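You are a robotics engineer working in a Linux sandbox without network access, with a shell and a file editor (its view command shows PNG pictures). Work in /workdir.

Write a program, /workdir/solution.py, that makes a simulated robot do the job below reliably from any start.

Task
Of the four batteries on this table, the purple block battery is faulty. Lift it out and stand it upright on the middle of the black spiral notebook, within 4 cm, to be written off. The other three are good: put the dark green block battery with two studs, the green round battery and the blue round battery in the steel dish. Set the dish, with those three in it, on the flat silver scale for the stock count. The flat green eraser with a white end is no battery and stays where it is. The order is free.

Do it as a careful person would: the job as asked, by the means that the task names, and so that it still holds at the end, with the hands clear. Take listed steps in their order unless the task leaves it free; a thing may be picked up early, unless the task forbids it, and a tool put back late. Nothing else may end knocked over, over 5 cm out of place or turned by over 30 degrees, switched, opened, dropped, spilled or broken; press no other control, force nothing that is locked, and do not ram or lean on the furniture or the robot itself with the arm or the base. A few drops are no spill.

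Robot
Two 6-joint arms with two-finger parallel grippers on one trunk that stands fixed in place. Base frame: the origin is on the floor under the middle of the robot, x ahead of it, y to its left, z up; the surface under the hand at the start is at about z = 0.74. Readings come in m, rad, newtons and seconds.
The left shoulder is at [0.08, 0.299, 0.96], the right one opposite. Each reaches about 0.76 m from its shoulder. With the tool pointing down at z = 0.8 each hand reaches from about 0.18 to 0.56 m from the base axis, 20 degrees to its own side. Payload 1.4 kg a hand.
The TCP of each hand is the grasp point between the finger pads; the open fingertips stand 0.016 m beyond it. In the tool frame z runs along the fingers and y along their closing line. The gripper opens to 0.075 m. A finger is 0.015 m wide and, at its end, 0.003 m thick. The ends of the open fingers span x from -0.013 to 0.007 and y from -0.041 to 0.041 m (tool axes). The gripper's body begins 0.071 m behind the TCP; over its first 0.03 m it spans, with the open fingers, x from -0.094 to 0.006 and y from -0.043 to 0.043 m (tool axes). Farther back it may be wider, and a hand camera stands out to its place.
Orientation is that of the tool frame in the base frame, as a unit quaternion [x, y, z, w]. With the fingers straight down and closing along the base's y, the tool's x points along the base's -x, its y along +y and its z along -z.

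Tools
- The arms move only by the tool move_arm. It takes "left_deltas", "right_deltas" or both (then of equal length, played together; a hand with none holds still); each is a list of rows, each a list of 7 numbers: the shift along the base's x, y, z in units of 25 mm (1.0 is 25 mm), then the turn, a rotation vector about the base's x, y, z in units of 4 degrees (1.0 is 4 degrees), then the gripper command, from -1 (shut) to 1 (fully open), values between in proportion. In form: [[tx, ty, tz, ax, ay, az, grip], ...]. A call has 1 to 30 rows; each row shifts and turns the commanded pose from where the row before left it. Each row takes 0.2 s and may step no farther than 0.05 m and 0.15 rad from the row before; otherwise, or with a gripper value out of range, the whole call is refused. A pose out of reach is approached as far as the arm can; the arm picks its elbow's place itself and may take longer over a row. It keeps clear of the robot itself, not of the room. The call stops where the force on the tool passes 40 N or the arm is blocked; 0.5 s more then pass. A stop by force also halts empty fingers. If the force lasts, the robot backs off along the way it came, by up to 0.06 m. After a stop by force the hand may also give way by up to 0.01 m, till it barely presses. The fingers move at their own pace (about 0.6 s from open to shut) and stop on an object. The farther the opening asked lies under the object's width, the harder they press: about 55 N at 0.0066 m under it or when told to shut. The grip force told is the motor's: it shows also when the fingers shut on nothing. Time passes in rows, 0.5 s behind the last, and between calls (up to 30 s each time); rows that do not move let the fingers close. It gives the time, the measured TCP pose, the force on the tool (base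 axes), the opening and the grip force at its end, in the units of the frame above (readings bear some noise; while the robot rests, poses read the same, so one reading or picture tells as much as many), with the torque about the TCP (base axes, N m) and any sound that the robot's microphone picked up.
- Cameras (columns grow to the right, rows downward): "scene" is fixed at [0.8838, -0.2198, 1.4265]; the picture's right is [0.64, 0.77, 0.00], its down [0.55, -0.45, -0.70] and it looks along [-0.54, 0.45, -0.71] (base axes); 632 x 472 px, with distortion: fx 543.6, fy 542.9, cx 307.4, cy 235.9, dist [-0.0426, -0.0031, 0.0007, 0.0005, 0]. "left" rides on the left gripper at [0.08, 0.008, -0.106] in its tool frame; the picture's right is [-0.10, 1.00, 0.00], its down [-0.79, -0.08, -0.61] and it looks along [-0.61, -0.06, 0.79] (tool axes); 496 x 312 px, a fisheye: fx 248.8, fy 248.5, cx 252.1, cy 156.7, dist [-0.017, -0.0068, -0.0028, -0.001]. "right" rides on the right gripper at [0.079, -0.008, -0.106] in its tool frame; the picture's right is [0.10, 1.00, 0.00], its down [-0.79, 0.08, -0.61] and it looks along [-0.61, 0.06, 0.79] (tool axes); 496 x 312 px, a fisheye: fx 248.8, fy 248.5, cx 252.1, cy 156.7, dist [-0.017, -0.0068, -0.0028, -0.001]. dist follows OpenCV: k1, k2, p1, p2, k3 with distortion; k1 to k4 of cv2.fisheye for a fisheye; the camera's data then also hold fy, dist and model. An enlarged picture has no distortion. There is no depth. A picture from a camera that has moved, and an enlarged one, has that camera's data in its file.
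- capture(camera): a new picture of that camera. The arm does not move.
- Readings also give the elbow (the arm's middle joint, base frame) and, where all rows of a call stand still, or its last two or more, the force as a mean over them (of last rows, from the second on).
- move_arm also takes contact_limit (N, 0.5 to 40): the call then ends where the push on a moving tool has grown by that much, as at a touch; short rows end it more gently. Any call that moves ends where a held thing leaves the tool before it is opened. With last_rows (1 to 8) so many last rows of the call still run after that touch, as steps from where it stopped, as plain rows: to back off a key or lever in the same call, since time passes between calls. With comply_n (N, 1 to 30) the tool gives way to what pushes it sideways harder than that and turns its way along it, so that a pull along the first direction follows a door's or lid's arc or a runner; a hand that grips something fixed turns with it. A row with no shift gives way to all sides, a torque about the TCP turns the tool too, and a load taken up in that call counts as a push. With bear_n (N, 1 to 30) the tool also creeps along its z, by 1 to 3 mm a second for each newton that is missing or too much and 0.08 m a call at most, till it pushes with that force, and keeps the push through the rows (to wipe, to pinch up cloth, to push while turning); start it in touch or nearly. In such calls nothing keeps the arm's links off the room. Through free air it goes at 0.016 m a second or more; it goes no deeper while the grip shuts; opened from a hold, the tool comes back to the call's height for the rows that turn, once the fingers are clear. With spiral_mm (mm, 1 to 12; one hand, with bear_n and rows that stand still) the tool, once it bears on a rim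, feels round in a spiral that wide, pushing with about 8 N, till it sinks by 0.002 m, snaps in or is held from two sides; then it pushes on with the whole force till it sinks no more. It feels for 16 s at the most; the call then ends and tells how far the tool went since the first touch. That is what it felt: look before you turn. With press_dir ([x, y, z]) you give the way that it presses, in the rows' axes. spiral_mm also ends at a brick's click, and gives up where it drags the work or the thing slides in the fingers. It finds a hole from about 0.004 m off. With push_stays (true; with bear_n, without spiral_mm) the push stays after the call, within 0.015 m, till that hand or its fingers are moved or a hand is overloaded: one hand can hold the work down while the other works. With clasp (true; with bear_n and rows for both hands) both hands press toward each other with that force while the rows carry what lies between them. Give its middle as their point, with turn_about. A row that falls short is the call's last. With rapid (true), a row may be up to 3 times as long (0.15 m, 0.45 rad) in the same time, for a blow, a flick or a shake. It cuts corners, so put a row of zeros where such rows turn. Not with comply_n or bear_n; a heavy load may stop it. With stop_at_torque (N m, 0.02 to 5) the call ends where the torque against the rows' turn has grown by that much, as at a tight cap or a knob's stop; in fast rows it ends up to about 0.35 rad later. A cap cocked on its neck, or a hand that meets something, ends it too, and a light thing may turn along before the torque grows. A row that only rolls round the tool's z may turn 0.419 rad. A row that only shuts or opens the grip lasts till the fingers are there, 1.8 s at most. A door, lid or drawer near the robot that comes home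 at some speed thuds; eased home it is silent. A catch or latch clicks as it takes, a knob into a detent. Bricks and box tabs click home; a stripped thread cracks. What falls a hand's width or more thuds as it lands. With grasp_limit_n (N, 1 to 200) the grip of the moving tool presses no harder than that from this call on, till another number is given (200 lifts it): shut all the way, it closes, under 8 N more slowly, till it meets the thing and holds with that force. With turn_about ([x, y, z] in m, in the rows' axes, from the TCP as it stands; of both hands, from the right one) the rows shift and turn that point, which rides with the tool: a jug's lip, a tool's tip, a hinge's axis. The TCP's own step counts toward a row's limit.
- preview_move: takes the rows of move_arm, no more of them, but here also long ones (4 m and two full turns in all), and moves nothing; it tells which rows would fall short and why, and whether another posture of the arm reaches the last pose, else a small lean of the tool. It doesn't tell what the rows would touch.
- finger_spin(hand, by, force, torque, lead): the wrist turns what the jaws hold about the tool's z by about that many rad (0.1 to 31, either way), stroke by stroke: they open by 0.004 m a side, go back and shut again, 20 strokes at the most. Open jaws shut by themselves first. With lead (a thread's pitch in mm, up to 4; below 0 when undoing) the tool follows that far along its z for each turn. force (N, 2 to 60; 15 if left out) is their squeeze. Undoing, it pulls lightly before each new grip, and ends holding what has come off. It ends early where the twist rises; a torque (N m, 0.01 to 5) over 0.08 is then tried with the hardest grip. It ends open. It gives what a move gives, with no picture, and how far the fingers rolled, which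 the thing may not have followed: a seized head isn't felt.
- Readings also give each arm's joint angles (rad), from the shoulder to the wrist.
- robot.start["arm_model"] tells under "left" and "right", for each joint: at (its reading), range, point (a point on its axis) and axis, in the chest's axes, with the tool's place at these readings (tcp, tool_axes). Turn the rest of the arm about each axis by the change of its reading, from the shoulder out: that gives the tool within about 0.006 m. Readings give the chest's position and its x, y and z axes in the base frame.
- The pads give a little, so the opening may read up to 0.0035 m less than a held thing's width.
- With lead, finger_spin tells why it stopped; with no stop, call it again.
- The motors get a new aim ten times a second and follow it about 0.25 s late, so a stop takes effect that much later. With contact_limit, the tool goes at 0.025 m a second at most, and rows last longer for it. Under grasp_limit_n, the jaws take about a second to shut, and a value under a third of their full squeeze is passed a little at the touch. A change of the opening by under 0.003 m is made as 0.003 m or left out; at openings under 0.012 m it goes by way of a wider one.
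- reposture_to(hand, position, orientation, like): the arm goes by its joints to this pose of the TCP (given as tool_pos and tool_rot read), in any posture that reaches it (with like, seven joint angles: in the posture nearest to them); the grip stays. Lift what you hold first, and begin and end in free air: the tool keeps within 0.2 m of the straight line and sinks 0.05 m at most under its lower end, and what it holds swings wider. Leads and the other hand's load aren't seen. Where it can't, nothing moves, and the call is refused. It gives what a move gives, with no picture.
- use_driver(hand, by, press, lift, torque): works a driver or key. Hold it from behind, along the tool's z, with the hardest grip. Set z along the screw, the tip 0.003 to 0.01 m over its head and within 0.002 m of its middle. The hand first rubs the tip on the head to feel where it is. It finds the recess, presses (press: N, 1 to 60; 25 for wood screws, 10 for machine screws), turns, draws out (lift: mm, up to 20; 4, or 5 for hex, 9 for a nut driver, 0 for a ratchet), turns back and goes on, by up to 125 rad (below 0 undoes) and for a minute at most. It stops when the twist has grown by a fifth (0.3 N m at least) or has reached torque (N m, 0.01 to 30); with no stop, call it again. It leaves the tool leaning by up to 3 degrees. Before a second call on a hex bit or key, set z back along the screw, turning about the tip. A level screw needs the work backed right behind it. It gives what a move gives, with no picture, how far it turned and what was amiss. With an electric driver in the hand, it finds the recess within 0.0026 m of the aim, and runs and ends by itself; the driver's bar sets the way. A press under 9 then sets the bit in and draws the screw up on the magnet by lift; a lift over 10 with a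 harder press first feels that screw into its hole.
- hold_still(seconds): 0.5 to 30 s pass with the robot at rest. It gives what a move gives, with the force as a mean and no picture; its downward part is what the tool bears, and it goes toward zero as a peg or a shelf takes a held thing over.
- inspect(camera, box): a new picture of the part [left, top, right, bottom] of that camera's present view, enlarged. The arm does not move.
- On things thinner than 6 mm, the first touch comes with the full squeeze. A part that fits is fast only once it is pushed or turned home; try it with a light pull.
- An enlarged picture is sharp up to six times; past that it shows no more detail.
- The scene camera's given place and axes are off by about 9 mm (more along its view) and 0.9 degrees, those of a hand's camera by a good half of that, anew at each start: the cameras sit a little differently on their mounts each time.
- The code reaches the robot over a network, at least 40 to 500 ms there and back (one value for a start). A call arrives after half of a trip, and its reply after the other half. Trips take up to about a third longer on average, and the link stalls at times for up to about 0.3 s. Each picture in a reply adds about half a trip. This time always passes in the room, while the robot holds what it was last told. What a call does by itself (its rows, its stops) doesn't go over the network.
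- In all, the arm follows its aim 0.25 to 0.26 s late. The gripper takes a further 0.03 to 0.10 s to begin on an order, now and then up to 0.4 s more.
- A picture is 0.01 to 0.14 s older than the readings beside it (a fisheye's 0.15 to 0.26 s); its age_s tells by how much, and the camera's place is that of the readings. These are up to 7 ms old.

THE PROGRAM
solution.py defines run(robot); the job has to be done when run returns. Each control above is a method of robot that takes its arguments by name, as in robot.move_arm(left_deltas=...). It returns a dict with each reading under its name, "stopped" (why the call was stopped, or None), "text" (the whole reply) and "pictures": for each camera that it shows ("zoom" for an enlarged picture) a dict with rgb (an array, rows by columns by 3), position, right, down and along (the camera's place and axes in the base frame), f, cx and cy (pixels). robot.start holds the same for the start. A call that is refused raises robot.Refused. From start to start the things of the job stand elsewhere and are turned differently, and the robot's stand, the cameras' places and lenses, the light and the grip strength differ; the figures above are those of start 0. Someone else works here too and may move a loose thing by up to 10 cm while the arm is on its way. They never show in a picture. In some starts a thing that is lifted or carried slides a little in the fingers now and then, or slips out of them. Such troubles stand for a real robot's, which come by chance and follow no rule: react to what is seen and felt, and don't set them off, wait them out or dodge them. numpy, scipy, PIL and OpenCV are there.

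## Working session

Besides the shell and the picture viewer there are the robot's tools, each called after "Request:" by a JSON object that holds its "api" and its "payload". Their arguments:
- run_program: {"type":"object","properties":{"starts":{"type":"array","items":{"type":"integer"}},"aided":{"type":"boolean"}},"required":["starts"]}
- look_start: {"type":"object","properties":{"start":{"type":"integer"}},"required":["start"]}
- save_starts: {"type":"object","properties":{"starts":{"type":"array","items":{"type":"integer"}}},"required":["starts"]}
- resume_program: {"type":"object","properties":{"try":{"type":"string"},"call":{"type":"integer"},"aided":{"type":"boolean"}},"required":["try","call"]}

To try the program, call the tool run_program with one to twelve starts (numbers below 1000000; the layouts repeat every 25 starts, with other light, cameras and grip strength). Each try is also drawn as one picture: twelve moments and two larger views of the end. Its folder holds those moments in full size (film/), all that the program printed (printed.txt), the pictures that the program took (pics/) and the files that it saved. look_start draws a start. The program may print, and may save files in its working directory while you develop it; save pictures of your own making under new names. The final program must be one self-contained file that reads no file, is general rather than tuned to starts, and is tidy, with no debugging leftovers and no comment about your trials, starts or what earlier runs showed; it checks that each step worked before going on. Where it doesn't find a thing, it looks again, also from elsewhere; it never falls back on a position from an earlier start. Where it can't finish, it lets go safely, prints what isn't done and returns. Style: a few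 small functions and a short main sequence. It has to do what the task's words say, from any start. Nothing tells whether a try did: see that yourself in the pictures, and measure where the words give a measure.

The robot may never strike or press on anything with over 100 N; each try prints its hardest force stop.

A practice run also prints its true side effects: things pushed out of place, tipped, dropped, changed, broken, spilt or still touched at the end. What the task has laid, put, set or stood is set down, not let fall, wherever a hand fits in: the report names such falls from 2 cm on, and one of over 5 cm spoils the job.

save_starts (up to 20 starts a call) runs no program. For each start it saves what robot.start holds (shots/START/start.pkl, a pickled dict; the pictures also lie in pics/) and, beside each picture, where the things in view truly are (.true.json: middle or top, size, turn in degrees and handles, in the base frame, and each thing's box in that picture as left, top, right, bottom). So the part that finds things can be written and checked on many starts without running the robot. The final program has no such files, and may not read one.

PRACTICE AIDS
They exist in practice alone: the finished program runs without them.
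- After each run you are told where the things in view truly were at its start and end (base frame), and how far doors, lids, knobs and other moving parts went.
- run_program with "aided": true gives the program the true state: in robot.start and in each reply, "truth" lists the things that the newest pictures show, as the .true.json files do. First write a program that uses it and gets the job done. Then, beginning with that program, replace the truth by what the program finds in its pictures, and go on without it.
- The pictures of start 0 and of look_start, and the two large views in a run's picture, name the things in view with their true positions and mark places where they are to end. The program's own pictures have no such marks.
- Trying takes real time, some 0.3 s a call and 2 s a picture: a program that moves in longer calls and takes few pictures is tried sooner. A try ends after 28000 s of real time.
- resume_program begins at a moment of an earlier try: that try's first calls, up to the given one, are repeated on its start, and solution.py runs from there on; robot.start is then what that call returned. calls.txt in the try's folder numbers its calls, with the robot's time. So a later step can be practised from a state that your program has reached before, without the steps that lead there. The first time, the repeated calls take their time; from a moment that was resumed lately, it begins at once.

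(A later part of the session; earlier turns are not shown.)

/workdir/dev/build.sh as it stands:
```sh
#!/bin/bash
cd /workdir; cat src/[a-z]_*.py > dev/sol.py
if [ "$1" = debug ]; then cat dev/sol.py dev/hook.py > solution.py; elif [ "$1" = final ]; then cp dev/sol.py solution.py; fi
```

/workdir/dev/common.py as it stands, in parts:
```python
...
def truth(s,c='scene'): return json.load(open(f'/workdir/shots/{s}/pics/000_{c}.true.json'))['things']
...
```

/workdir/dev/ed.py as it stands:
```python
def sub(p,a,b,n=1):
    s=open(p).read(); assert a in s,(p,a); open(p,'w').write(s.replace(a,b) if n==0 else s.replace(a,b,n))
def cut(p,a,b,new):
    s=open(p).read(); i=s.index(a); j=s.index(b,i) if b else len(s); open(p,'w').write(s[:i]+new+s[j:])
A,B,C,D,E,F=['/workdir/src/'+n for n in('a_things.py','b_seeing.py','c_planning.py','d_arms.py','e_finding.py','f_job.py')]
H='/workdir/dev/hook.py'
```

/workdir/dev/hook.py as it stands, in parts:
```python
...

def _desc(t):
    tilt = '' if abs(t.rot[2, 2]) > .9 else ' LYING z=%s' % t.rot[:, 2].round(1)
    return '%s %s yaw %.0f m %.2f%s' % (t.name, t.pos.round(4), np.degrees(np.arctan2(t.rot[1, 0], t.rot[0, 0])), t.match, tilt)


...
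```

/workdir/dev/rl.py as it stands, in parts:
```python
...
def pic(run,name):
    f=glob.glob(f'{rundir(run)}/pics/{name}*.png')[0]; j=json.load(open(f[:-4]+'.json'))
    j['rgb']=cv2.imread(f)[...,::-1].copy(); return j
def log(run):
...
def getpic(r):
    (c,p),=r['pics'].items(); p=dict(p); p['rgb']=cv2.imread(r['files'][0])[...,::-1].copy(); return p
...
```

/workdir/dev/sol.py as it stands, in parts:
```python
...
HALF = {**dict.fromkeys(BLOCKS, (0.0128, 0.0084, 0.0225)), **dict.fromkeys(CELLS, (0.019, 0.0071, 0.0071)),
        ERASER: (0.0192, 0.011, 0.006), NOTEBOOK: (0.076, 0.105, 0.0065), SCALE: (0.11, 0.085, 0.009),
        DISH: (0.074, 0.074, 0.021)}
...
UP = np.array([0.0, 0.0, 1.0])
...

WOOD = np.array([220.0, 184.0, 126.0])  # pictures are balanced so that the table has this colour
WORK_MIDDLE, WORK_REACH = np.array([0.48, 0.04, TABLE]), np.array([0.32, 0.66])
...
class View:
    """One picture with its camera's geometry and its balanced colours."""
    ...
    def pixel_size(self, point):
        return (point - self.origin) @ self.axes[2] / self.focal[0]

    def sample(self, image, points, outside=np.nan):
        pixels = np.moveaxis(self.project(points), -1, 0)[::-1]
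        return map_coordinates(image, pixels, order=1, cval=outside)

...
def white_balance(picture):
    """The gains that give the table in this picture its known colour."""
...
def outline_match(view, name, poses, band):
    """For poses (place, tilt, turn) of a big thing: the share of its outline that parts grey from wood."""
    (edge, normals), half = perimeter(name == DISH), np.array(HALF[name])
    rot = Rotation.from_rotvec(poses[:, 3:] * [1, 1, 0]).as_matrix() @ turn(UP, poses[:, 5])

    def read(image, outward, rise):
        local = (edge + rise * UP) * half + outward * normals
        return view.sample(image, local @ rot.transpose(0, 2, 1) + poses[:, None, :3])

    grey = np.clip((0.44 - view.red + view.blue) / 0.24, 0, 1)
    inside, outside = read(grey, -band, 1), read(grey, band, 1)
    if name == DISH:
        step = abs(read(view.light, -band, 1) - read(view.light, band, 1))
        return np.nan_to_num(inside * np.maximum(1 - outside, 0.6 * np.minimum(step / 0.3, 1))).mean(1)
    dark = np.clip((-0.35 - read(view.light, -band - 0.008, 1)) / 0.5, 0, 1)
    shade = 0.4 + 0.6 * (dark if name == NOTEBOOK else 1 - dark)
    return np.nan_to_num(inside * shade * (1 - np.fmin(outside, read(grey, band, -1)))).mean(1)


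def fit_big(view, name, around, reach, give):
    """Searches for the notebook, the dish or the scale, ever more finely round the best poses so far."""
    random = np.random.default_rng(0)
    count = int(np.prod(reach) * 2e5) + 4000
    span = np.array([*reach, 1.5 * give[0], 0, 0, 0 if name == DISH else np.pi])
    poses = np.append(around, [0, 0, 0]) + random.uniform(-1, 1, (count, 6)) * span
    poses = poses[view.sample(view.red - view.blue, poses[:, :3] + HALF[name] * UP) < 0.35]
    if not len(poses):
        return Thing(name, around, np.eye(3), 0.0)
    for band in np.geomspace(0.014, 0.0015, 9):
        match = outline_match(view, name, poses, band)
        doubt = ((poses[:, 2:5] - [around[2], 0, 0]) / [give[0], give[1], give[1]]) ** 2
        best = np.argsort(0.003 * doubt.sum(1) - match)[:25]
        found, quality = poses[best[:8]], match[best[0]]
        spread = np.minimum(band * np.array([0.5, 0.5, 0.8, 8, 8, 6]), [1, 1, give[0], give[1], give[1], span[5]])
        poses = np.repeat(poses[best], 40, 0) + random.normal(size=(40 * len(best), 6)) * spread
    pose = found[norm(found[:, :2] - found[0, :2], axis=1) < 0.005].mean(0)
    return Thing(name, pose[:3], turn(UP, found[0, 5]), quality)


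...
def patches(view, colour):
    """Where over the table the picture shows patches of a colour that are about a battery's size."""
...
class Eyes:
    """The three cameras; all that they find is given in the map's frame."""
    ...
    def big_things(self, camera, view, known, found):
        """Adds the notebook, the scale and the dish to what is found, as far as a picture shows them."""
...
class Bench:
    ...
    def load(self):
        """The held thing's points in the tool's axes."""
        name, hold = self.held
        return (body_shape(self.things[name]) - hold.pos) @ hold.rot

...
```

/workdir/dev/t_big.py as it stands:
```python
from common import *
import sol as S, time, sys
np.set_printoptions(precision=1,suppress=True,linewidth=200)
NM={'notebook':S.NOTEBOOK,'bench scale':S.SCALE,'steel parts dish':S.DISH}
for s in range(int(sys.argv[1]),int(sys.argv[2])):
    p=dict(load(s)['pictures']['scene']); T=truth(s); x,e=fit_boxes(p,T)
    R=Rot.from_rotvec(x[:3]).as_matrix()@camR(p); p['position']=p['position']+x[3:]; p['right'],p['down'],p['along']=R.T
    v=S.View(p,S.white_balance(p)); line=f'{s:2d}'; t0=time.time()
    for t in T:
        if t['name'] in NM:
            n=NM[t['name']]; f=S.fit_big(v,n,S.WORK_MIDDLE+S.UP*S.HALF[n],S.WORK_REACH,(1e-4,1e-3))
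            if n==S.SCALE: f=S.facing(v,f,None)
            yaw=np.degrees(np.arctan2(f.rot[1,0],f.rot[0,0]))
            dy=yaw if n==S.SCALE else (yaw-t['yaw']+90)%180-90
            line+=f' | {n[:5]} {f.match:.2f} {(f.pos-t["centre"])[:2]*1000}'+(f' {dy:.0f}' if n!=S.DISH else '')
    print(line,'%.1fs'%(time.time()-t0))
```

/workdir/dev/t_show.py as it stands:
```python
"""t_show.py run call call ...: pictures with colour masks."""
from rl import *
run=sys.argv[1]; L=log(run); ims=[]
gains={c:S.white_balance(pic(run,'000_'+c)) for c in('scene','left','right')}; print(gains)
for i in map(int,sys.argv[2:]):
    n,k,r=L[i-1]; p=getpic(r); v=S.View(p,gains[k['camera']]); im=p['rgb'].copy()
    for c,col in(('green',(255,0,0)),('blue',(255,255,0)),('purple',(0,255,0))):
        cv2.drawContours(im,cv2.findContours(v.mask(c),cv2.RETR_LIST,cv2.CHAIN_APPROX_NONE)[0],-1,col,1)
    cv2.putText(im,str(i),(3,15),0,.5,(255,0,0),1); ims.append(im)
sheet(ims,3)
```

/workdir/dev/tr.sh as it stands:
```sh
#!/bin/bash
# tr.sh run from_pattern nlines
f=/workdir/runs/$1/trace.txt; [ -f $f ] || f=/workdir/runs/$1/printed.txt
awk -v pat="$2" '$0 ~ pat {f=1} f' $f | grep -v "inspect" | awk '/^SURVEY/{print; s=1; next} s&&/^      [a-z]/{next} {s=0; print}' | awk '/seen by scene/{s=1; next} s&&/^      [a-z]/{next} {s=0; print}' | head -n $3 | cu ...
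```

View /workdir/dev/v.png

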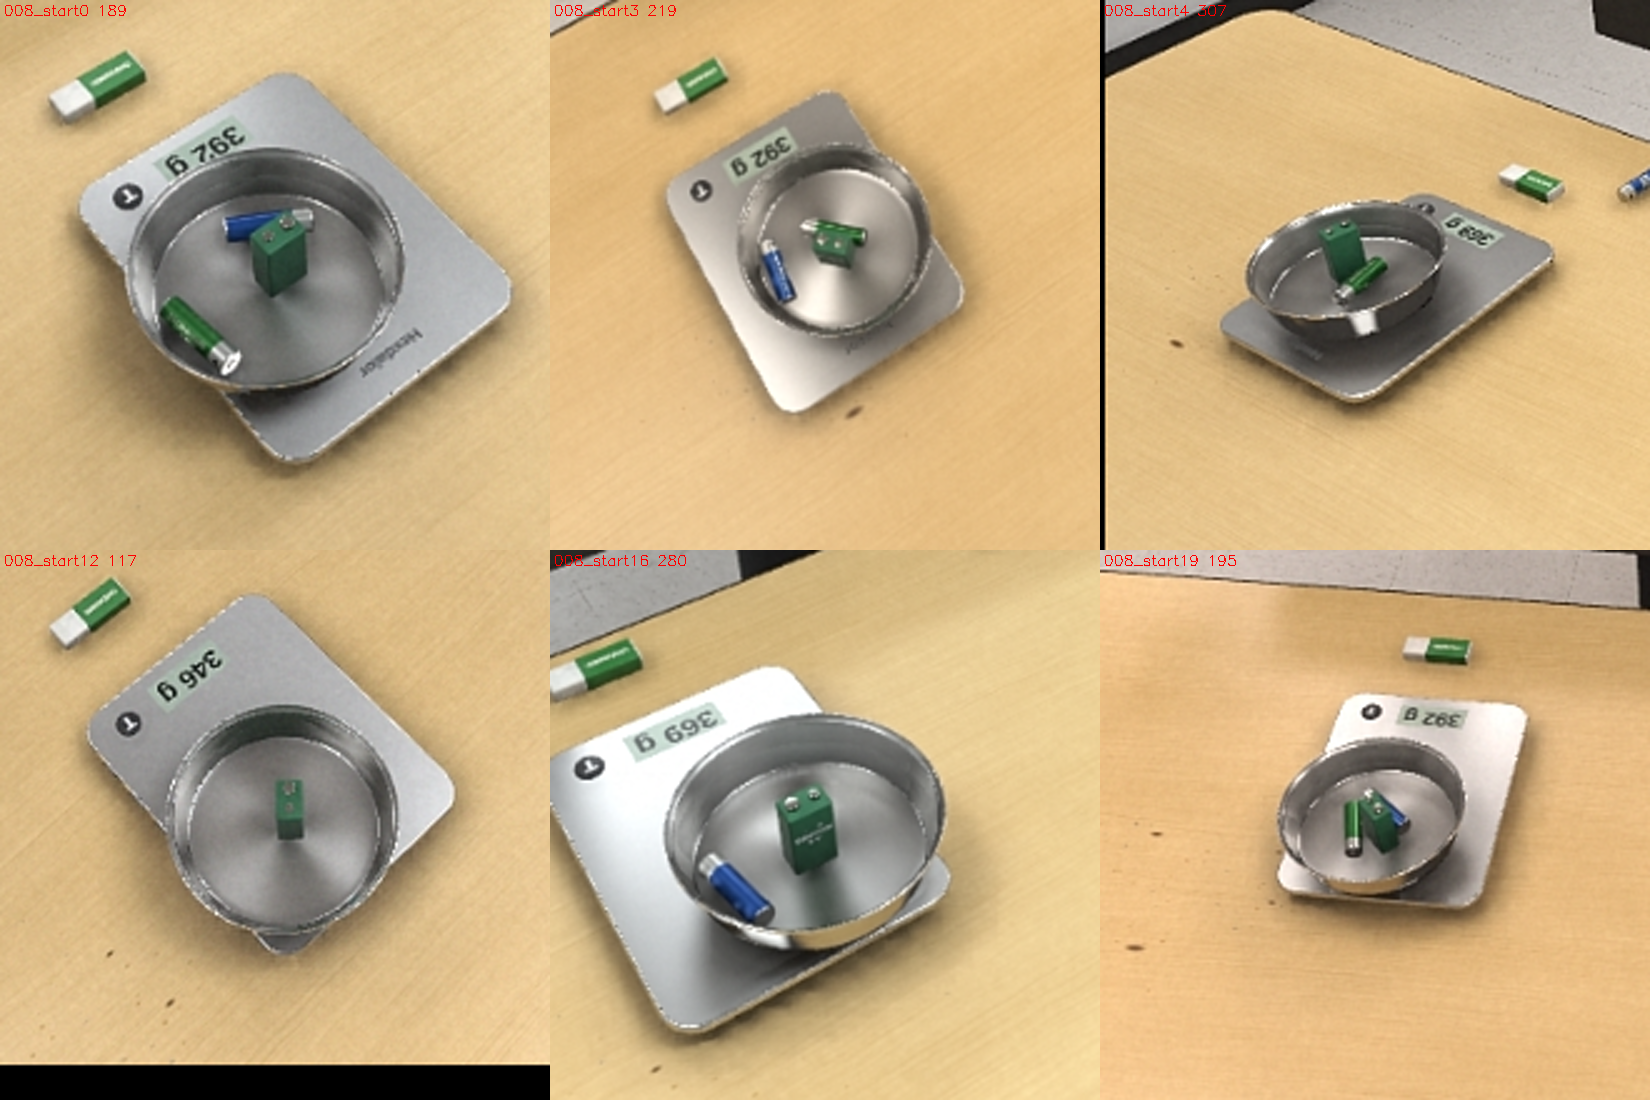

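```bash
cd /workdir/dev; cat > /tmp/e.py <<'E'
import sys; sys.path.insert(0,'/workdir/dev')
from ed import *
sub(B,'''        step = abs(read(view.light, -band, 1) - read(view.light, band, 1))
        return np.nan_to_num(inside * np.maximum(1 - outside, 0.6 * np.minimum(step / 0.3, 1))).mean(1)
''','''        line = np.ptp([read(view.light, outward, 1) for outward in (-0.003, -0.001, 0.001)], axis=0)
        return np.nan_to_num(inside * np.maximum(1 - outside, 0.9 * np.minimum(line / 0.25, 1))).mean(1)
''')
sub(B,'''    poses = poses[view.sample(view.red - view.blue, poses[:, :3] + HALF[name] * UP) < 0.35]
''','''    poses = poses[~(view.sample(view.red - view.blue, poses[:, :3] + HALF[name] * UP, 1) > 0.35)]
''')
sub(B,'''        return (point - self.origin) @ self.axes[2] / self.focal[0]''','''        return norm(point - self.origin) / self.focal[0]''')
sub(H,'''def _desc(t):''','''_trace, _print = open('trace.txt', 'w'), print


def print(*a):
    _print(*a, file=_trace, flush=True)
    if str(a[0]).startswith(('Setback', 'Not done', 'The job', 'Traceback', 'real time', 'NO PLAN')):
        _print(*a)


def _desc(t):''')
E
python3 /tmp/e.py; bash build.sh debug; cat > t_dish.py <<'E'
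from rl import *
import time
class Rb: pass
for run in sys.argv[1:]:
    L=log(run); g=S.white_balance(pic(run,'000_scene')); seen=set(); last=None
    for i,(n,k,r) in enumerate(L):
        if n=='move_arm': last=r
        if n!='capture' or k['camera']!='scene': continue
        T={t['name']:t for t in r['truth']}
        if 'steel parts dish' not in T or 'bench scale' not in T: continue
        d=T['steel parts dish']; c=np.array(d['centre']); sc=np.array(T['bench scale']['centre'])
        key=tuple((c*100).round())
        if key in seen or c[2]>.785: continue
        seen.add(key)
        v=S.View(getpic(r),g); found={}; t0=time.time(); S.Eyes.big_things(None,'scene',v,{},found)
        f=found.get(S.DISH); s=found.get(S.SCALE)
        print(run,i+1,'z',c[2],'dish',f and ((f.pos-c)[:2]*1e3).round(),f and round(f.match,2),'scale',s and ((s.pos-sc)[:2]*1e3).round(),s and round(s.match,2),'%.1fs'%(time.time()-t0))
E
python3 t_dish.py 008_start0 008_start3 008_start4 008_start12 008_start16 008_start19 006_start2 006_start3 007_start0
```

```text
Traceback (most recent call last):
  File "/workdir/dev/t_dish.py", line 5, in <module>
    L=log(run); g=S.white_balance(pic(run,'000_scene')); seen=set(); last=None
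  File "/workdir/dev/rl.py", line 10, in log
    L=pickle.load(open(rundir(run)+'/log.pkl','rb')); files=sorted(f for f in glob.glob(rundir(run)+'/pics/*.png') if '/000_' not in f); k=0; out=[]
                  ~~~~^^^^^^^^^^^^^^^^^^^^^^^^^^^^^
FileNotFoundError: [Errno 2] No such file or directory: '/workdir/runs/007_start0/log.pkl'
```

```bash
cd /workdir/dev; python3 -c "
from rl import *
L=log('008_start3')
print(L[218][0],L[218][1],[ (t['name'],list(t)) for t in L[218][2]['truth']])"; sed -i "s/'bench scale' not in T/'bench scale pan' not in T/; s/sc=np.array(T\['bench scale'\]\['centre'\])/sc=np.array(T['bench scale pan']['top'])-[.018,0,0]/" t_dish.py;  python3 t_dish.py 008_start0 008_start3 008_start4 008_start12 008_start16 008_start19 006_start2 006_start3
```

```text
capture {'camera': 'scene'} [('purple nine volt battery', ['name', 'centre', 'size', 'yaw', 'tilt', 'foot_top_z']), ('notebook', ['name', 'centre', 'size', 'yaw', 'tilt', 'foot_top_z']), ('green nine volt battery', ['name', 'centre', 'size', 'yaw', 'tilt', 'foot_top_z']), ('steel parts dish', ['name', 'centre', 'size', 'yaw', 'tilt', 'foot_top_z']), ('aa battery', ['name', 'centre', 'size', 'yaw', 'tilt', 'foot_top_z']), ('aa battery', ['name', 'centre', 'size', 'yaw', 'tilt', 'foot_top_z']), ('bench scale pan', ['name', 'top', 'size', 'yaw']), ('eraser', ['name', 'centre', 'size', 'yaw', 'tilt', 'foot_top_z'])]
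008_start0 3 z 0.761 dish [-0. -7.] 0.75 scale [-3. -4.] 0.79 1.7s
008_start0 189 z 0.779 dish [-8.  0.] 0.78 scale [-3. -5.] 0.66 1.6s
008_start0 228 z 0.779 dish [-8. -1.] 0.77 scale [-3. -5.] 0.62 1.5s
008_start0 268 z 0.779 dish [-8. -0.] 0.76 scale [-3. -4.] 0.72 1.4s
008_start0 311 z 0.779 dish [-9. -0.] 0.78 scale [-3. -4.] 0.71 1.5s
008_start3 3 z 0.761 dish [-16.  22.] 0.64 scale [-19.  20.] 0.65 1.4s
008_start3 219 z 0.779 dish [-22.  20.] 0.68 scale [-19.  20.] 0.57 1.5s
008_start4 3 z 0.761 dish [ 10. -13.] 0.65 scale [  9. -20.] 0.68 1.6s
008_start4 307 z 0.779 dish [ 11. -15.] 0.68 scale [  9. -20.] 0.46 1.6s
008_start12 3 z 0.761 dish [-2.  8.] 0.75 scale [-1.  5.] 0.76 2.2s
008_start12 117 z 0.779 dish [3. 5.] 0.73 scale [-1.  5.] 0.58 2.3s
008_start12 159 z 0.779 dish [1. 1.] 0.69 scale [-1.  5.] 0.56 2.3s
008_start12 239 z 0.779 dish [1. 2.] 0.68 scale [-1.  5.] 0.61 2.1s
008_start12 274 z 0.779 dish [2. 2.] 0.7 scale [-1.  5.] 0.64 2.1s
008_start12 377 z 0.779 dish [2. 1.] 0.73 scale [-1.  5.] 0.61 2.1s
008_start16 3 z 0.761 dish [  1. -13.] 0.68 scale [  1. -11.] 0.74 1.6s
008_start16 48 z 0.761 dish [  1. -13.] 0.68 scale [  2. -11.] 0.76 1.6s
008_start16 280 z 0.779 dish [  2. -13.] 0.78 scale [  3. -11.] 0.53 1.5s
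008_start16 311 z 0.779 dish [  3. -13.] 0.8 scale [  4. -11.] 0.56 1.5s
008_start16 341 z 0.779 dish [  3. -12.] 0.8 scale [  3. -11.] 0.56 1.4s
008_start16 403 z 0.779 dish [-8. -7.] 0.72 scale [  4. -11.] 0.54 1.6s
008_start16 469 z 0.779 dish [  3. -13.] 0.8 scale [  3. -11.] 0.53 1.5s
008_start19 3 z 0.761 dish [-3. -4.] 0.66 scale [-8. -3.] 0.75 1.6s
008_start19 195 z 0.779 dish [-4.  1.] 0.76 scale [-7. -4.] 0.52 1.5s
008_start19 228 z 0.779 dish [-4. -0.] 0.74 scale [-7. -4.] 0.59 1.5s
008_start19 327 z 0.779 dish [-16.  -8.] 0.8 scale [-7. -3.] 0.58 1.3s
008_start19 365 z 0.779 dish [-4. -1.] 0.73 scale [-7. -4.] 0.57 1.3s
008_start19 399 z 0.779 dish [-4. -2.] 0.74 scale [-8. -3.] 0.57 1.3s
006_start2 3 z 0.761 dish [-14.  -0.] 0.68 scale [-18.   2.] 0.72 1.7s
006_start2 222 z 0.771 dish [-21.   1.] 0.55 scale [-18.   1.] 0.63 1.6s
006_start2 250 z 0.779 dish [-26.  -1.] 0.81 scale [-20.   0.] 0.76 1.6s
006_start3 3 z 0.761 dish [-15.  22.] 0.64 scale [-19.  20.] 0.65 1.5s
006_start3 279 z 0.779 dish [-17.  18.] 0.67 scale [-19.  20.] 0.58 1.4s
```

```bash
cd /workdir/dev; python3 t_big.py 0 40 | awk '{print}' | cut -c1-130 | tail -40 | head -14; bash tr.sh 008_start16 "PLAN purple" 26 170; sed -n '/#148 /,/#156 /p' ../runs/008_start16/printed.txt | cut -c1-200
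```

```text
 0 | noteb 0.41 [5.8 0.8] 1 | dish 0.73 [ 5.1 -4.2] | scale 0.81 [ 2.4 -1.9] 0 1.2s
 1 | noteb 0.65 [ 3.6 -3.4] -0 | dish 0.69 [ 7.  -0.8] | scale 0.67 [3.9 1.1] 0 1.1s
 2 | noteb 0.54 [4.1 0.7] -0 | dish 0.70 [ 5.8 -3. ] | scale 0.69 [ 3.2 -0.4] -0 1.3s
 3 | noteb 0.47 [1.4 0.4] -0 | dish 0.65 [ 1.5 -1.6] | scale 0.64 [ 1.4 -1.2] -0 1.3s
 4 | noteb 0.67 [5.8 3.8] 0 | dish 0.66 [8. 3.] | scale 0.65 [4.4 4.2] 1 1.3s
 5 | noteb 0.64 [1.1 0.2] 0 | dish 0.68 [ 3.7 -1.3] | scale 0.73 [3.2 0.8] -0 1.3s
 6 | noteb 0.49 [3.8 0.6] -1 | dish 0.71 [ 2.8 -4.4] | scale 0.78 [ 2.1 -3. ] -1 1.2s
 7 | noteb 0.59 [4.4 3.2] -0 | dish 0.71 [9.1 3.1] | scale 0.70 [0.9 4.1] 0 1.2s
 8 | noteb 0.61 [-6.4  3.9] 0 | dish 0.54 [0.4 1.3] | scale 0.53 [1.1 3.2] 2 1.4s
 9 | noteb 0.60 [5.4 2. ] -1 | dish 0.76 [ 1.8 -1.8] | scale 0.77 [ 0.1 -1.4] -0 1.3s
10 | noteb 0.54 [ 5.7 -1. ] -1 | dish 0.68 [5.3 0.8] | scale 0.74 [0.5 0.9] -0 1.3s
11 | noteb 0.53 [-3.  -3.3] 0 | dish 0.71 [ 1.6 -1.8] | scale 0.75 [ 2.4 -0.2] -0 1.3s
12 | noteb 0.53 [4.4 2.6] 0 | dish 0.76 [ 3.1 -0.1] | scale 0.80 [ 1.4 -0.1] 0 2.0s
13 | noteb 0.70 [3.7 2. ] -1 | dish 0.70 [7.4 0.1] | scale 0.79 [1.8 0.9] 0 1.2s
PLAN purple block battery left pos [ 0.2715 -0.0903  0.7737] z [ 0.  0. -1.] y [0.23 0.97 0.  ] gap 0.049 -> [0.3885 0.1589 0.787 ] z [ 0.  0. -1.] y [-0.87  0.5   0.  ] 
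  #9 l n=16 d=[ 349.  -149.4  -75.7] g=1.00 -> t=15.4 [0.385, 0.4073, 0.8686] F[-5.4, -0.6, -1.1] gap 0.0749  
  #10 l n=16 d=[-120.  -502.1  -22.5] g=1.00 -> t=19.2 [0.2685, -0.0905, 0.8459] F[-4.5, 8.9, -1.0] gap 0.0749  
  #11 capture {'camera': 'left'}
      TRUE purple [0.269, -0.078, 0.764] t0; notebook [0.389, 0.17, 0.746] t0; green [0.238, -0.17, 0.764] t0; steel [0.401, -0.066, 0.761] t0; aa [0.224, 0.037, 0.747] t
  seen by left
      blue round battery [ 0.2588 -0.2174  0.7451] yaw -75 m 0.80
      green block battery [ 0.2445 -0.1579  0.7567] yaw 55 m 0.79
      purple block battery [ 0.2889 -0.0642  0.7485] yaw -12 m 0.74
  #14 l n=16 d=[135.4 474.9  48.6] g=1.00 -> t=23.8 [0.4031, 0.3831, 0.8875] F[4.1, 0.6, -0.8] gap 0.0749  
  #15 l n=16 d=[-364.6  174.7   45.5] g=1.00 -> t=27.6 [0.0414, 0.5598, 0.9353] F[0.0, 5.3, 1.3] gap 0.0749  
  #16 capture {'camera': 'scene'}
      TRUE purple [0.269, -0.078, 0.764] t0; notebook [0.389, 0.17, 0.746] t0; green [0.238, -0.17, 0.764] t0; steel [0.401, -0.066, 0.761] t0; aa [0.224, 0.037, 0.747] t
SURVEY offset {'left': array([0., 0., 0.]), 'right': array([0., 0., 0.])}
Setback: the purple block battery is 3 cm from where it was expected
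  #22 capture {'camera': 'scene'}
      TRUE purple [0.269, -0.078, 0.764] t0; notebook [0.389, 0.17, 0.746] t0; green [0.238, -0.17, 0.764] t0; steel [0.401, -0.066, 0.761] t0; aa [0.224, 0.037, 0.747] t
SURVEY offset {'left': array([-0.0174, -0.0262,  0.0137]), 'right': array([-0.0174, -0.0262,  0.0137])}
PLAN purple block battery left pos [ 0.2719 -0.0907  0.7739] z [ 0.  0. -1.] y [0.21 0.98 0.  ] gap 0.049 -> [0.3886 0.1586 0.787 ] z [ 0.  0. -1.] y [-0.87  0.5   0.  ] 
  #28 l n=16 d=[ 346.9 -152.4  -81.7] g=1.00 -> t=37.8 [0.3837, 0.4027, 0.8572] F[-5.6, -1.9, -0.5] gap 0.0749  
  #29 l n=15 d=[ -99.1 -472.   -23.6] g=1.00 -> t=41.4 [0.2884, -0.0673, 0.8361] F[-3.4, 6.2, 1.0] gap 0.0749  
  #30 capture {'camera': 'left'}
      TRUE purple [0.269, -0.078, 0.764] t0; notebook [0.389, 0.17, 0.746] t0; green [0.238, -0.17, 0.764] t0; steel [0.401, -0.066, 0.761] t0; aa [0.224, 0.037, 0.747] t
  seen by left
      green block battery [ 0.2249 -0.1861  0.7675] yaw 59 m 0.94
      purple block battery [ 0.2701 -0.0955  0.7537] yaw -5 m 0.71
  #148 inspect {'camera': 'scene', 'box': [405, 205, 470, 270]}
  seen by scene
      eraser [ 0.2227 -0.2829  0.7457] yaw 91 m 1.00
      green round battery [0.2309 0.0203 0.7472] yaw 144 m 0.98
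      blue round battery [ 0.4162 -0.0959  0.7609] yaw 18 m 0.97
      purple block battery [0.3986 0.1787 0.7753] yaw 61 m 0.97
      green block battery [ 0.2422 -0.1835  0.7624] yaw 62 m 0.93
SURVEY offset {'left': array([-0.0227, -0.0205,  0.0243]), 'right': array([ 0.0024, -0.0206, -0.0015])}
      eraser [ 0.2227 -0.2829  0.7457] yaw 91 m 1.00
      green round battery [0.2309 0.0203 0.7472] yaw 144 m 0.98
      blue round battery [ 0.4202 -0.0952  0.7611] yaw 18 m 1.00
      purple block battery [0.3986 0.1787 0.7753] yaw 61 m 0.97
      green block battery [ 0.2422 -0.1835  0.7624] yaw 62 m 0.93
      notebook [0.3883 0.1589 0.7465] yaw 148 m 0.59
      scale [ 0.3993 -0.2714  0.749 ] yaw 1 m 0.76
      dish [ 0.4054 -0.078   0.761 ] yaw 0 m 0.67
PLAN green round battery left pos [0.2326 0.0191 0.7594] z [-0.21  0.15 -0.97] y [0.59 0.81 0.  ] gap 0.046 -> [ 0.3832 -0.0629  0.7733] z [-0.15 -0.21 -0.97] y [-0.81  0.59  0.  ] dish cost 3.0 0.1s
  #149 l n=23 d=[ 213.5 -516.3 -127.2] g=1.00 -> t=215.3 [0.2562, 0.0404, 0.8212] F[0.7, -0.2, 0.5] gap 0.0749  
  #150 capture {'camera': 'left'}
      TRUE purple [0.399, 0.19, 0.777] t0; notebook [0.389, 0.17, 0.746] t0; green [0.238, -0.17, 0.764] t0; steel [0.404, -0.065, 0.761] t0; aa [0.224, 0.037, 0.747] t0; aa [0.41, -0.086, 0.761] t39;
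  #151 inspect {'camera': 'left', 'box': [164, 9, 316, 161]}
  seen by left
      green block battery [0.2116 0.0213 0.7388] yaw 141 m 0.82 LYING z=[-0.8  0.6  0. ]
Setback: the left hand's camera does not show the green round battery
  #152 l n=23 d=[-216.9  518.7  118.8] g=1.00 -> t=221.0 [0.039, 0.5591, 0.9376] F[0.4, -0.4, 1.2] gap 0.0749  
  #153 capture {'camera': 'scene'}
      TRUE purple [0.399, 0.19, 0.777] t0; notebook [0.389, 0.17, 0.746] t0; green [0.238, -0.17, 0.764] t0; steel [0.404, -0.065, 0.761] t0; aa [0.224, 0.037, 0.747] t0; aa [0.41, -0.086, 0.761] t39;
  #154 inspect {'camera': 'scene', 'box': [279, 197, 343, 261]}
  #155 inspect {'camera': 'scene', 'box': [179, 232, 249, 303]}
  #156 inspect {'camera': 'scene', 'box': [119, 253, 193, 327]}
```

```bash
cd /workdir/dev; python3 t_show.py 008_start16 11 13 32 150 151 33
```

```text
{'scene': array([0.9205, 0.8679, 0.8077]), 'left': array([0.9283, 0.8762, 0.8235]), 'right': array([1.0046, 0.934 , 0.8571])}Traceback (most recent call last):
  File "/workdir/dev/t_show.py", line 6, in <module>
    n,k,r=L[i-1]; p=getpic(r); v=S.View(p,gains[k['camera']]); im=p['rgb'].copy()
                    ~~~~~~^^^
  File "/workdir/dev/rl.py", line 20, in getpic
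    (c,p),=r['pics'].items(); p=dict(p); p['rgb']=cv2.imread(r['files'][0])[...,::-1].copy(); return p
           ~^^^^^^^^
KeyError: 'pics'
```

View /workdir/dev/v.png

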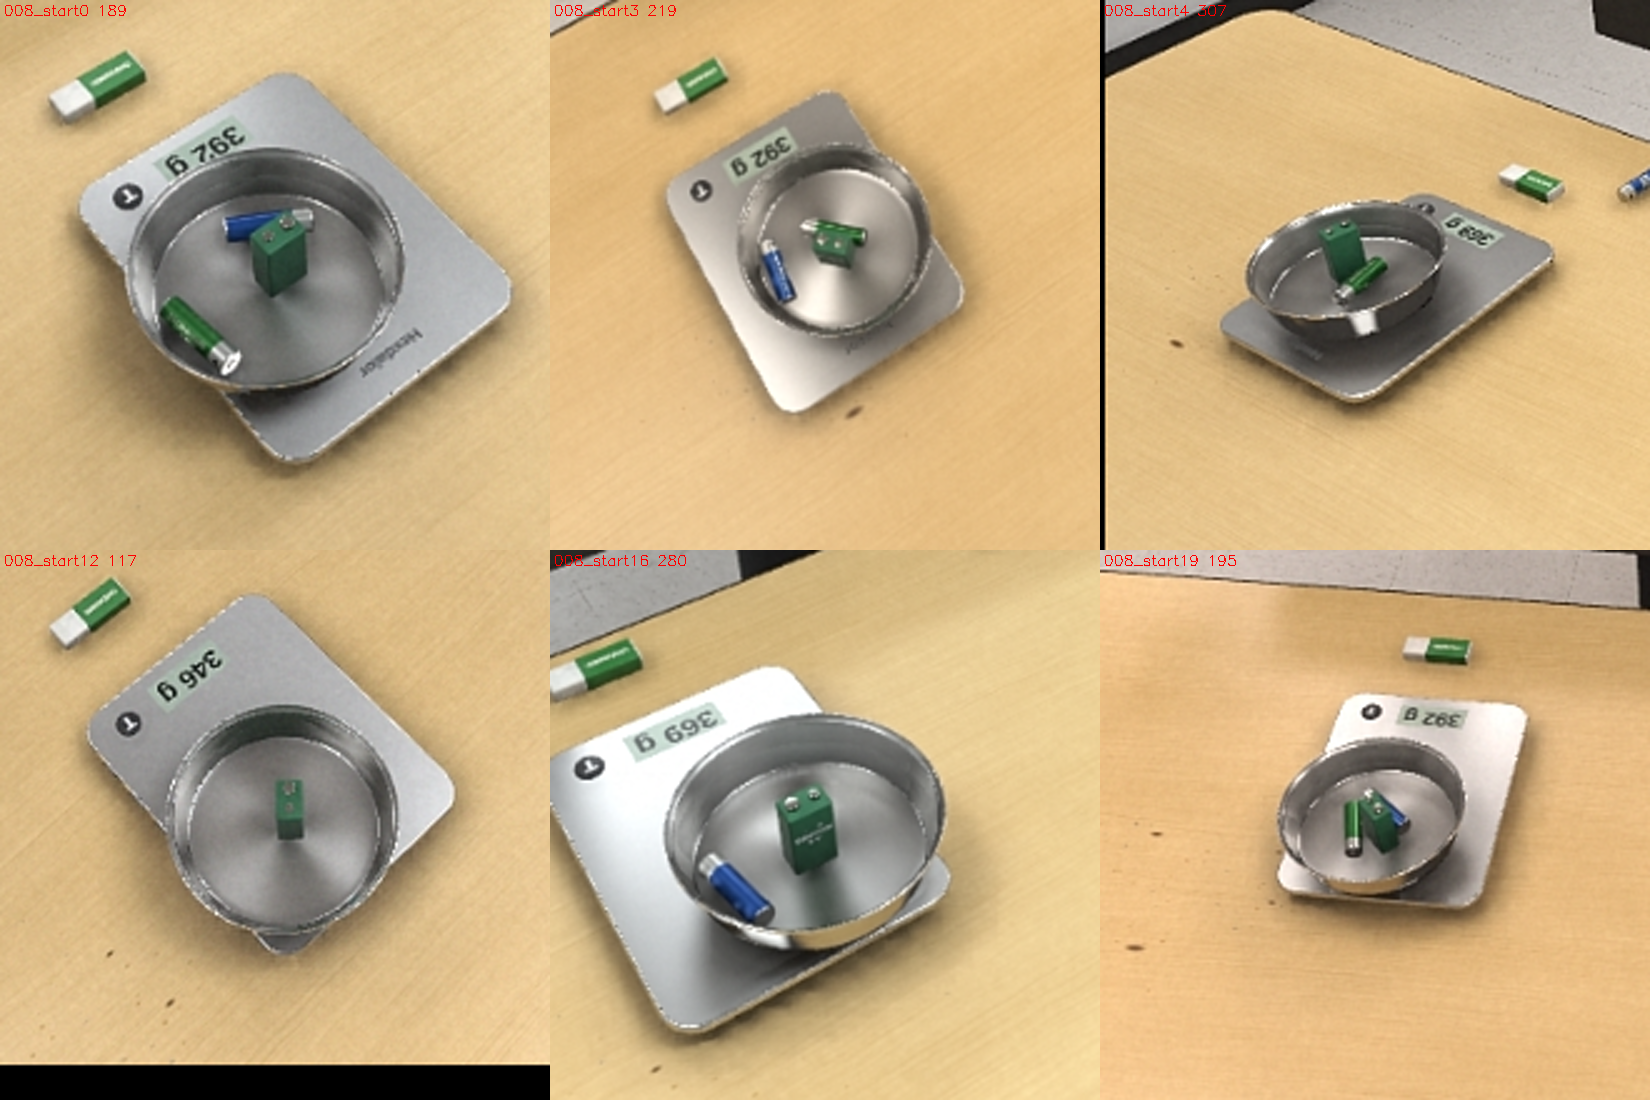

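```bash
cd /workdir/dev; sed -n '/#30 /,/#40 /p' ../runs/008_start16/printed.txt | grep -E "capture|inspect"; python3 t_show.py 008_start16 11 13 31 150 151 35 || python3 t_show.py 008_start16 11 13 31 150 151
```

```text
  #30 capture {'camera': 'left'}
  #31 inspect {'camera': 'left', 'box': [279, 0, 478, 198]}
  #32 inspect {'camera': 'left', 'box': [50, 0, 208, 157]}
  #36 capture {'camera': 'left'}
  #37 inspect {'camera': 'left', 'box': [190, 39, 311, 160]}
{'scene': array([0.9205, 0.8679, 0.8077]), 'left': array([0.9283, 0.8762, 0.8235]), 'right': array([1.0046, 0.934 , 0.8571])}
{'scene': array([0.9205, 0.8679, 0.8077]), 'left': array([0.9283, 0.8762, 0.8235]), 'right': array([1.0046, 0.934 , 0.8571])}Traceback (most recent call last):
  File "/workdir/dev/t_show.py", line 6, in <module>
    n,k,r=L[i-1]; p=getpic(r); v=S.View(p,gains[k['camera']]); im=p['rgb'].copy()
                    ~~~~~~^^^
  File "/workdir/dev/rl.py", line 20, in getpic
    (c,p),=r['pics'].items(); p=dict(p); p['rgb']=cv2.imread(r['files'][0])[...,::-1].copy(); return p
           ~^^^^^^^^
KeyError: 'pics'
```

View /workdir/dev/v.png

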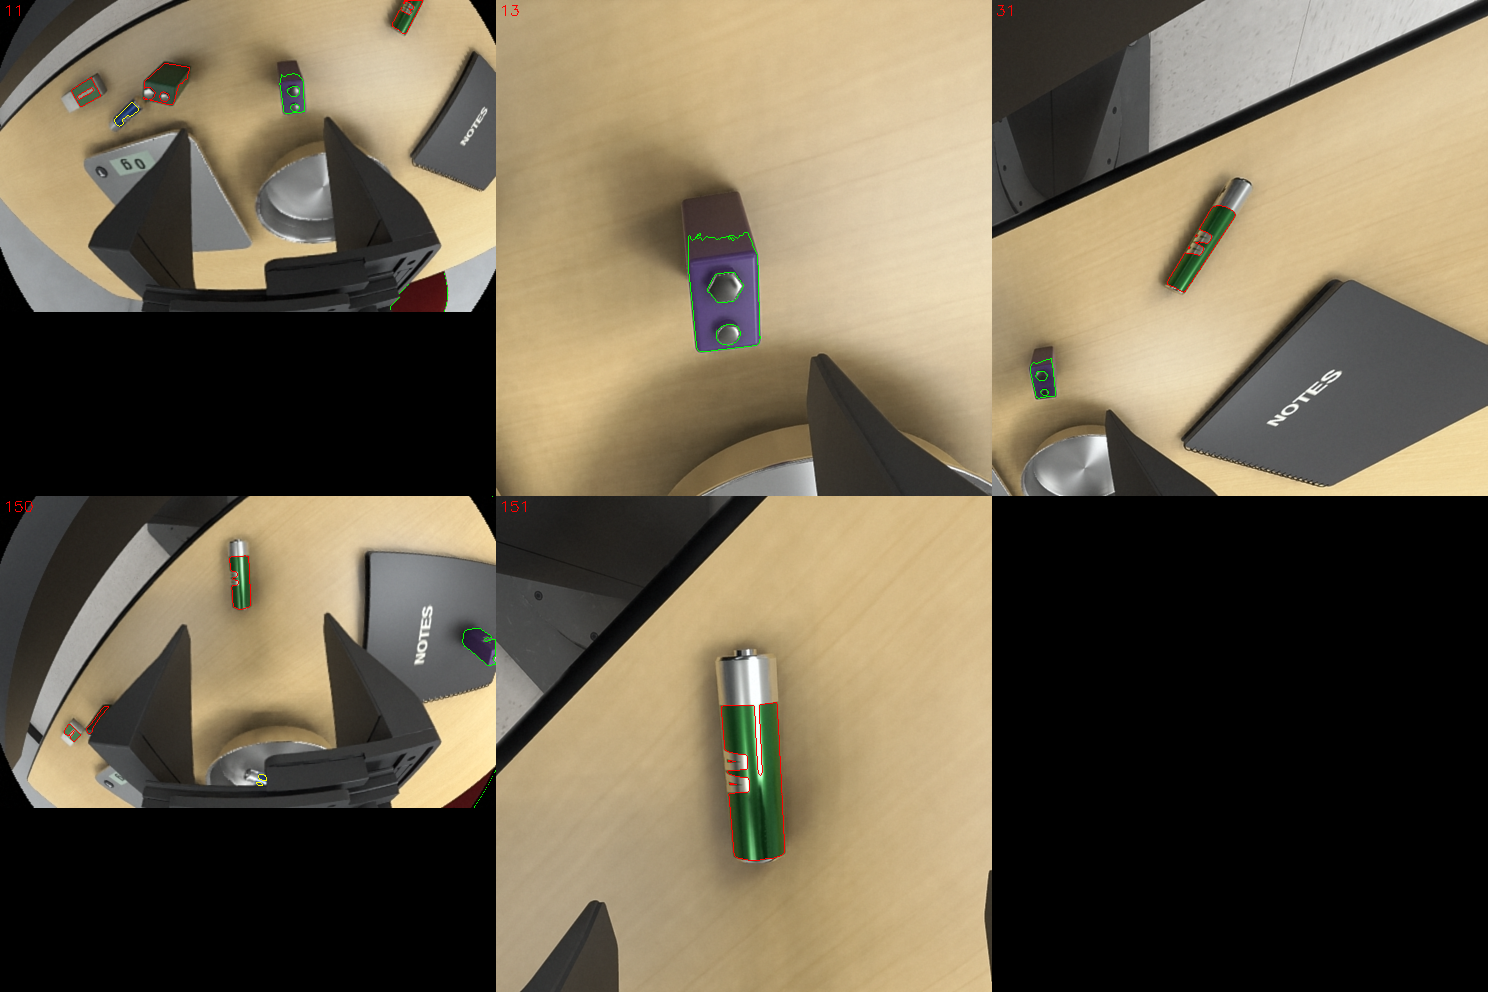

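```bash
cd /workdir/runs; for r in 008_*; do echo $r; grep -E "^(CLOSE|GRIPPED|SET DOWN|LINE UP dish)" $r/printed.txt | awk '/^CLOSE|^LINE/{l=$0; next} /^GRIPPED/{match(l,/offset \[[^]]*\]/); o=substr(l,RSTART,RLENGTH); printf "%s %s", $0, o; next} {print " |", $3,$4}' | cut -c1-150 | head -8; echo; done
```

```text
008_start0
GRIPPED purple block battery err [ 0.0015  0.0004 -0.0006] offset [-0.002  -0.0058  0.0055] | miss -0.0006
GRIPPED blue round battery err [ 0.0006 -0.0007  0.0031] offset [-0.0052  0.0037  0.0078] | miss 0.0025
GRIPPED green round battery err [-0.0035  0.0022  0.0006] offset [-0.0011 -0.0107  0.0063] | miss 0.0008
GRIPPED green block battery err [-0.0004 -0.0002  0.0016] offset [-0.0026 -0.0051  0.011 ] | miss -0.0029
GRIPPED dish err [ 0.0009 -0.0038  0.0036] offset [ 0.0005 -0.0082  0.0018] | miss 0.0025
GRIPPED dish err [-0.0001  0.0076  0.0071] offset [-0.012  -0.0116 -0.009 ] | miss 0.0171
GRIPPED dish err [ 0.0032 -0.0038  0.0021] offset [-0.002  -0.0056  0.0045] | miss 0.0036
GRIPPED dish err [-0.0001  0.012   0.0062] offset [-0.0042 -0.0293 -0.0115] | miss 0.0184

008_start12
GRIPPED purple block battery err [-0.0001 -0.0013  0.0006] offset [-0.0113  0.0207  0.0075] | miss 0.0004
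GRIPPED green block battery err [-0.0003  0.0024 -0.0027] offset [-0.0044  0.0213 -0.0054] | miss -0.0028
GRIPPED dish err [ 0.0038  0.0043 -0.0002] offset [-0.0012  0.0079  0.0011] | miss -0.0056
GRIPPED blue round battery err [-0.     -0.0003 -0.0002] offset [-0.0108  0.0019  0.0037] | miss 0.0001
GRIPPED green round battery err [ 0.0034  0.0045 -0.0017] offset [-0.0082  0.0023  0.0004] | miss -0.0040
GRIPPED dish err [ 0.003  -0.0045  0.0004] offset [ 0.0002 -0.0021  0.0049] | miss 0.0007
GRIPPED dish err [ 0.0021 -0.0033  0.0012] offset [-0.0008  0.0005  0.0057] | miss 0.0043
GRIPPED dish err [ 0.0032 -0.0063  0.0029] offset [-0.006   0.0009  0.0007] | miss 0.0035

008_start16
GRIPPED purple block battery err [0.0008 0.0008 0.0004] offset [ 0.0027 -0.0225 -0.0042] | miss 0.0050
GRIPPED blue round battery err [ 0.0078  0.002  -0.0008] offset [ 0.0024 -0.0206 -0.0015] | miss 0.0004
GRIPPED green block battery err [0.     0.0004 0.0002] offset [ 0.0022 -0.0337  0.01  ] | miss 0.0033
GRIPPED dish err [ 0.0041 -0.004   0.0077] offset [ 0.0029 -0.0285 -0.0099] | miss 0.0160
GRIPPED dish err [-0.0003 -0.0044  0.0024] offset [-0.0061 -0.0224 -0.0045] | miss 0.0150
GRIPPED dish err [ 0.0061 -0.0024  0.0069] offset [-0.0018 -0.0172 -0.0122] | miss 0.0135
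GRIPPED dish err [ 0.0054 -0.007   0.0074] offset [-0.0016 -0.0212 -0.0102] | miss 0.0149
GRIPPED dish err [ 0.0007 -0.0035  0.0044] offset [-0.005  -0.0211 -0.0052] | miss 0.0152

008_start19
GRIPPED purple block battery err [ 0.0017 -0.0018  0.0036] offset [-0.0071  0.0114  0.0034] | miss -0.0004
GRIPPED blue round battery err [-0.0066 -0.0006  0.0016] offset [-0.0018  0.0002  0.0059] | miss -0.0008
GRIPPED green round battery err [-0.0092 -0.0058  0.001 ] offset [-0.0022  0.0063  0.0032] | miss -0.0017
GRIPPED green block battery err [ 0.0021 -0.0028  0.0036] offset [ 0.0013  0.0128 -0.0046] | miss 0.0018
GRIPPED dish err [0.0033 0.003  0.0034] offset [-0.0029  0.0018  0.0075] | miss 0.0034
GRIPPED dish err [ 0.0013 -0.0026  0.0003] offset [-0.0023  0.0045  0.0043] | miss -0.0011
GRIPPED dish err [0.0043 0.0001 0.003 ] offset [-0.0006  0.0027  0.0062] | miss 0.0047
GRIPPED dish err [0.0058 0.0006 0.0015] offset [-0.0025  0.0029  0.008 ] | miss 0.0037

008_start3
GRIPPED purple block battery err [-0.0021 -0.0016 -0.0016] offset [-0.022   0.0185  0.013 ] | miss 0.0048
GRIPPED blue round battery err [0.0061 0.0004 0.0007] offset [-0.0207  0.0205  0.0026] | miss 0.0008
GRIPPED green round battery err [0.0036 0.0031 0.    ] offset [-0.0132  0.0202  0.0004] | miss -0.0011
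GRIPPED green block battery err [-0.0017 -0.0008  0.    ] offset [-0.019   0.0227  0.0018] | miss 0.0027
GRIPPED dish err [-0.0016 -0.0088  0.0018] offset [-0.017   0.0146 -0.0025] | miss 0.0088
GRIPPED blue round battery err [ 0.003  -0.0001  0.0083] offset [-0.0207  0.0111 -0.0041] | miss 0.0108
GRIPPED blue round battery err [ 0.0054  0.002  -0.0031] offset [-0.0223  0.0195 -0.0139] | miss -0.0143

008_start4
GRIPPED purple block battery err [ 0.0012 -0.003   0.0032] offset [0.007  0.0085 0.0042] | miss -0.0005
GRIPPED green round battery err [ 0.0033  0.0086 -0.0015] offset [ 0.0039 -0.0165  0.0008] | miss -0.0012
GRIPPED green block battery err [ 0.0022 -0.0002  0.0021] offset [ 0.0091 -0.0225  0.003 ] | miss 0.0027
GRIPPED dish err [0.0014 0.0005 0.0021] offset [ 0.0046 -0.0075 -0.0023] | miss 0.0060
```

```bash
cd /workdir/dev; cat > /tmp/a.py <<'E'
import sys; sys.path.insert(0,'/workdir/dev')
from common import *
import sol as S
# false-positive area of a wider purple mask over the table, outside the purple's box
for thr in (0.10,0.13,0.16):
  worst=[]
  for s in range(40):
    for c in ('scene','left','right'):
        p=load(s)['pictures'][c]; v=S.View(p,S.white_balance(p))
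        m=((v.red>0.12)&(v.red+.5*v.blue>thr)&(v.red-v.blue<.6)).astype(np.uint8)
        for t in truth(s,c):
            if 'purple' in t['name'] and 'box' in t:
                l,u,r,b=map(int,t['box']); m[max(u-4,0):b+4,max(l-4,0):r+4]=0
        v.mask=lambda col:m
        pl=list(S.patches(v,'purple'))
        if pl: worst.append((s,c,len(pl)))
  print(thr,worst)
E
python3 /tmp/a.py
cat > /tmp/b.py <<'E'
import sys; sys.path.insert(0,'/workdir/dev')
from rl import *
L=log('008_start16'); g=S.white_balance(pic('008_start16','000_left')); v=S.View(getpic(L[12][2]),g)
for y in range(185,260,6): print(y,np.round([v.red[y,215],v.blue[y,215],v.red[y,215]+.5*v.blue[y,215],v.light[y,215]],2),'shadow',np.round([v.red[y,175],v.blue[y,175],v.light[y,175]],2))
E
python3 /tmp/b.py
```

```text
0.1 [(0, 'left', 1), (0, 'right', 1), (2, 'left', 1), (3, 'left', 1), (4, 'left', 1), (6, 'left', 1), (6, 'right', 2), (7, 'scene', 1), (7, 'left', 2), (7, 'right', 3), (8, 'right', 2), (9, 'left', 9), (9, 'right', 3), (10, 'scene', 1), (11, 'right', 1), (14, 'right', 1), (15, 'left', 2), (16, 'scene', 1), (16, 'right', 2), (17, 'right', 2), (18, 'right', 1), (19, 'left', 1), (20, 'scene', 9), (20, 'left', 8), (20, 'right', 6), (21, 'left', 2), (22, 'right', 2), (23, 'left', 1), (24, 'left', 1), (24, 'right', 4), (26, 'left', 3), (26, 'right', 2), (27, 'left', 2), (27, 'right', 2), (28, 'right', 2), (31, 'left', 1), (31, 'right', 2), (32, 'left', 1), (32, 'right', 2), (33, 'right', 1), (35, 'right', 1), (36, 'right', 2), (37, 'left', 10), (37, 'right', 3), (38, 'right', 1), (39, 'right', 3)]
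0.13 [(0, 'left', 1), (0, 'right', 1), (3, 'left', 1), (7, 'right', 2), (8, 'right', 2), (9, 'left', 5), (11, 'right', 3), (15, 'left', 2), (16, 'scene', 1), (17, 'right', 1), (18, 'right', 1), (19, 'left', 1), (20, 'scene', 5), (20, 'left', 2), (20, 'right', 4), (22, 'right', 1), (24, 'left', 1), (24, 'right', 1), (26, 'left', 1), (27, 'left', 2), (28, 'right', 1), (31, 'right', 1), (32, 'left', 1), (32, 'right', 3), (37, 'left', 3), (37, 'right', 6), (38, 'right', 1), (39, 'right', 1)]
0.16 [(7, 'right', 1), (11, 'right', 2), (18, 'right', 1), (20, 'scene', 5), (20, 'left', 2), (20, 'right', 1), (24, 'left', 1), (26, 'left', 1), (32, 'left', 1), (32, 'right', 2), (37, 'right', 1), (38, 'right', 1), (39, 'right', 1)]
185 [ 0.22 -0.4   0.02 -0.9 ] shadow [ 0.22 -0.41 -0.68]
191 [ 0.23 -0.38  0.04 -1.09] shadow [ 0.21 -0.4  -0.69]
197 [ 0.28 -0.17  0.19 -1.31] shadow [ 0.22 -0.39 -0.74]
203 [ 0.28 -0.14  0.21 -1.29] shadow [ 0.22 -0.4  -0.82]
209 [ 0.28 -0.14  0.21 -1.3 ] shadow [ 0.21 -0.39 -0.99]
215 [ 0.27 -0.13  0.2  -1.28] shadow [ 0.2  -0.36 -1.02]
221 [ 0.28 -0.11  0.22 -1.27] shadow [ 0.19 -0.37 -1.03]
227 [ 0.29 -0.11  0.23 -1.27] shadow [ 0.2  -0.35 -1.03]
233 [ 0.28 -0.06  0.26 -1.27] shadow [ 0.21 -0.36 -1.02]
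239 [ 0.3  -0.02  0.28 -1.27] shadow [ 0.2  -0.36 -1.01]
245 [ 0.3   0.03  0.32 -1.25] shadow [ 0.2  -0.35 -0.98]
251 [ 0.29  0.06  0.32 -1.22] shadow [ 0.2  -0.35 -0.94]
257 [ 0.33  0.4   0.53 -1.39] shadow [ 0.19 -0.35 -0.88]
```

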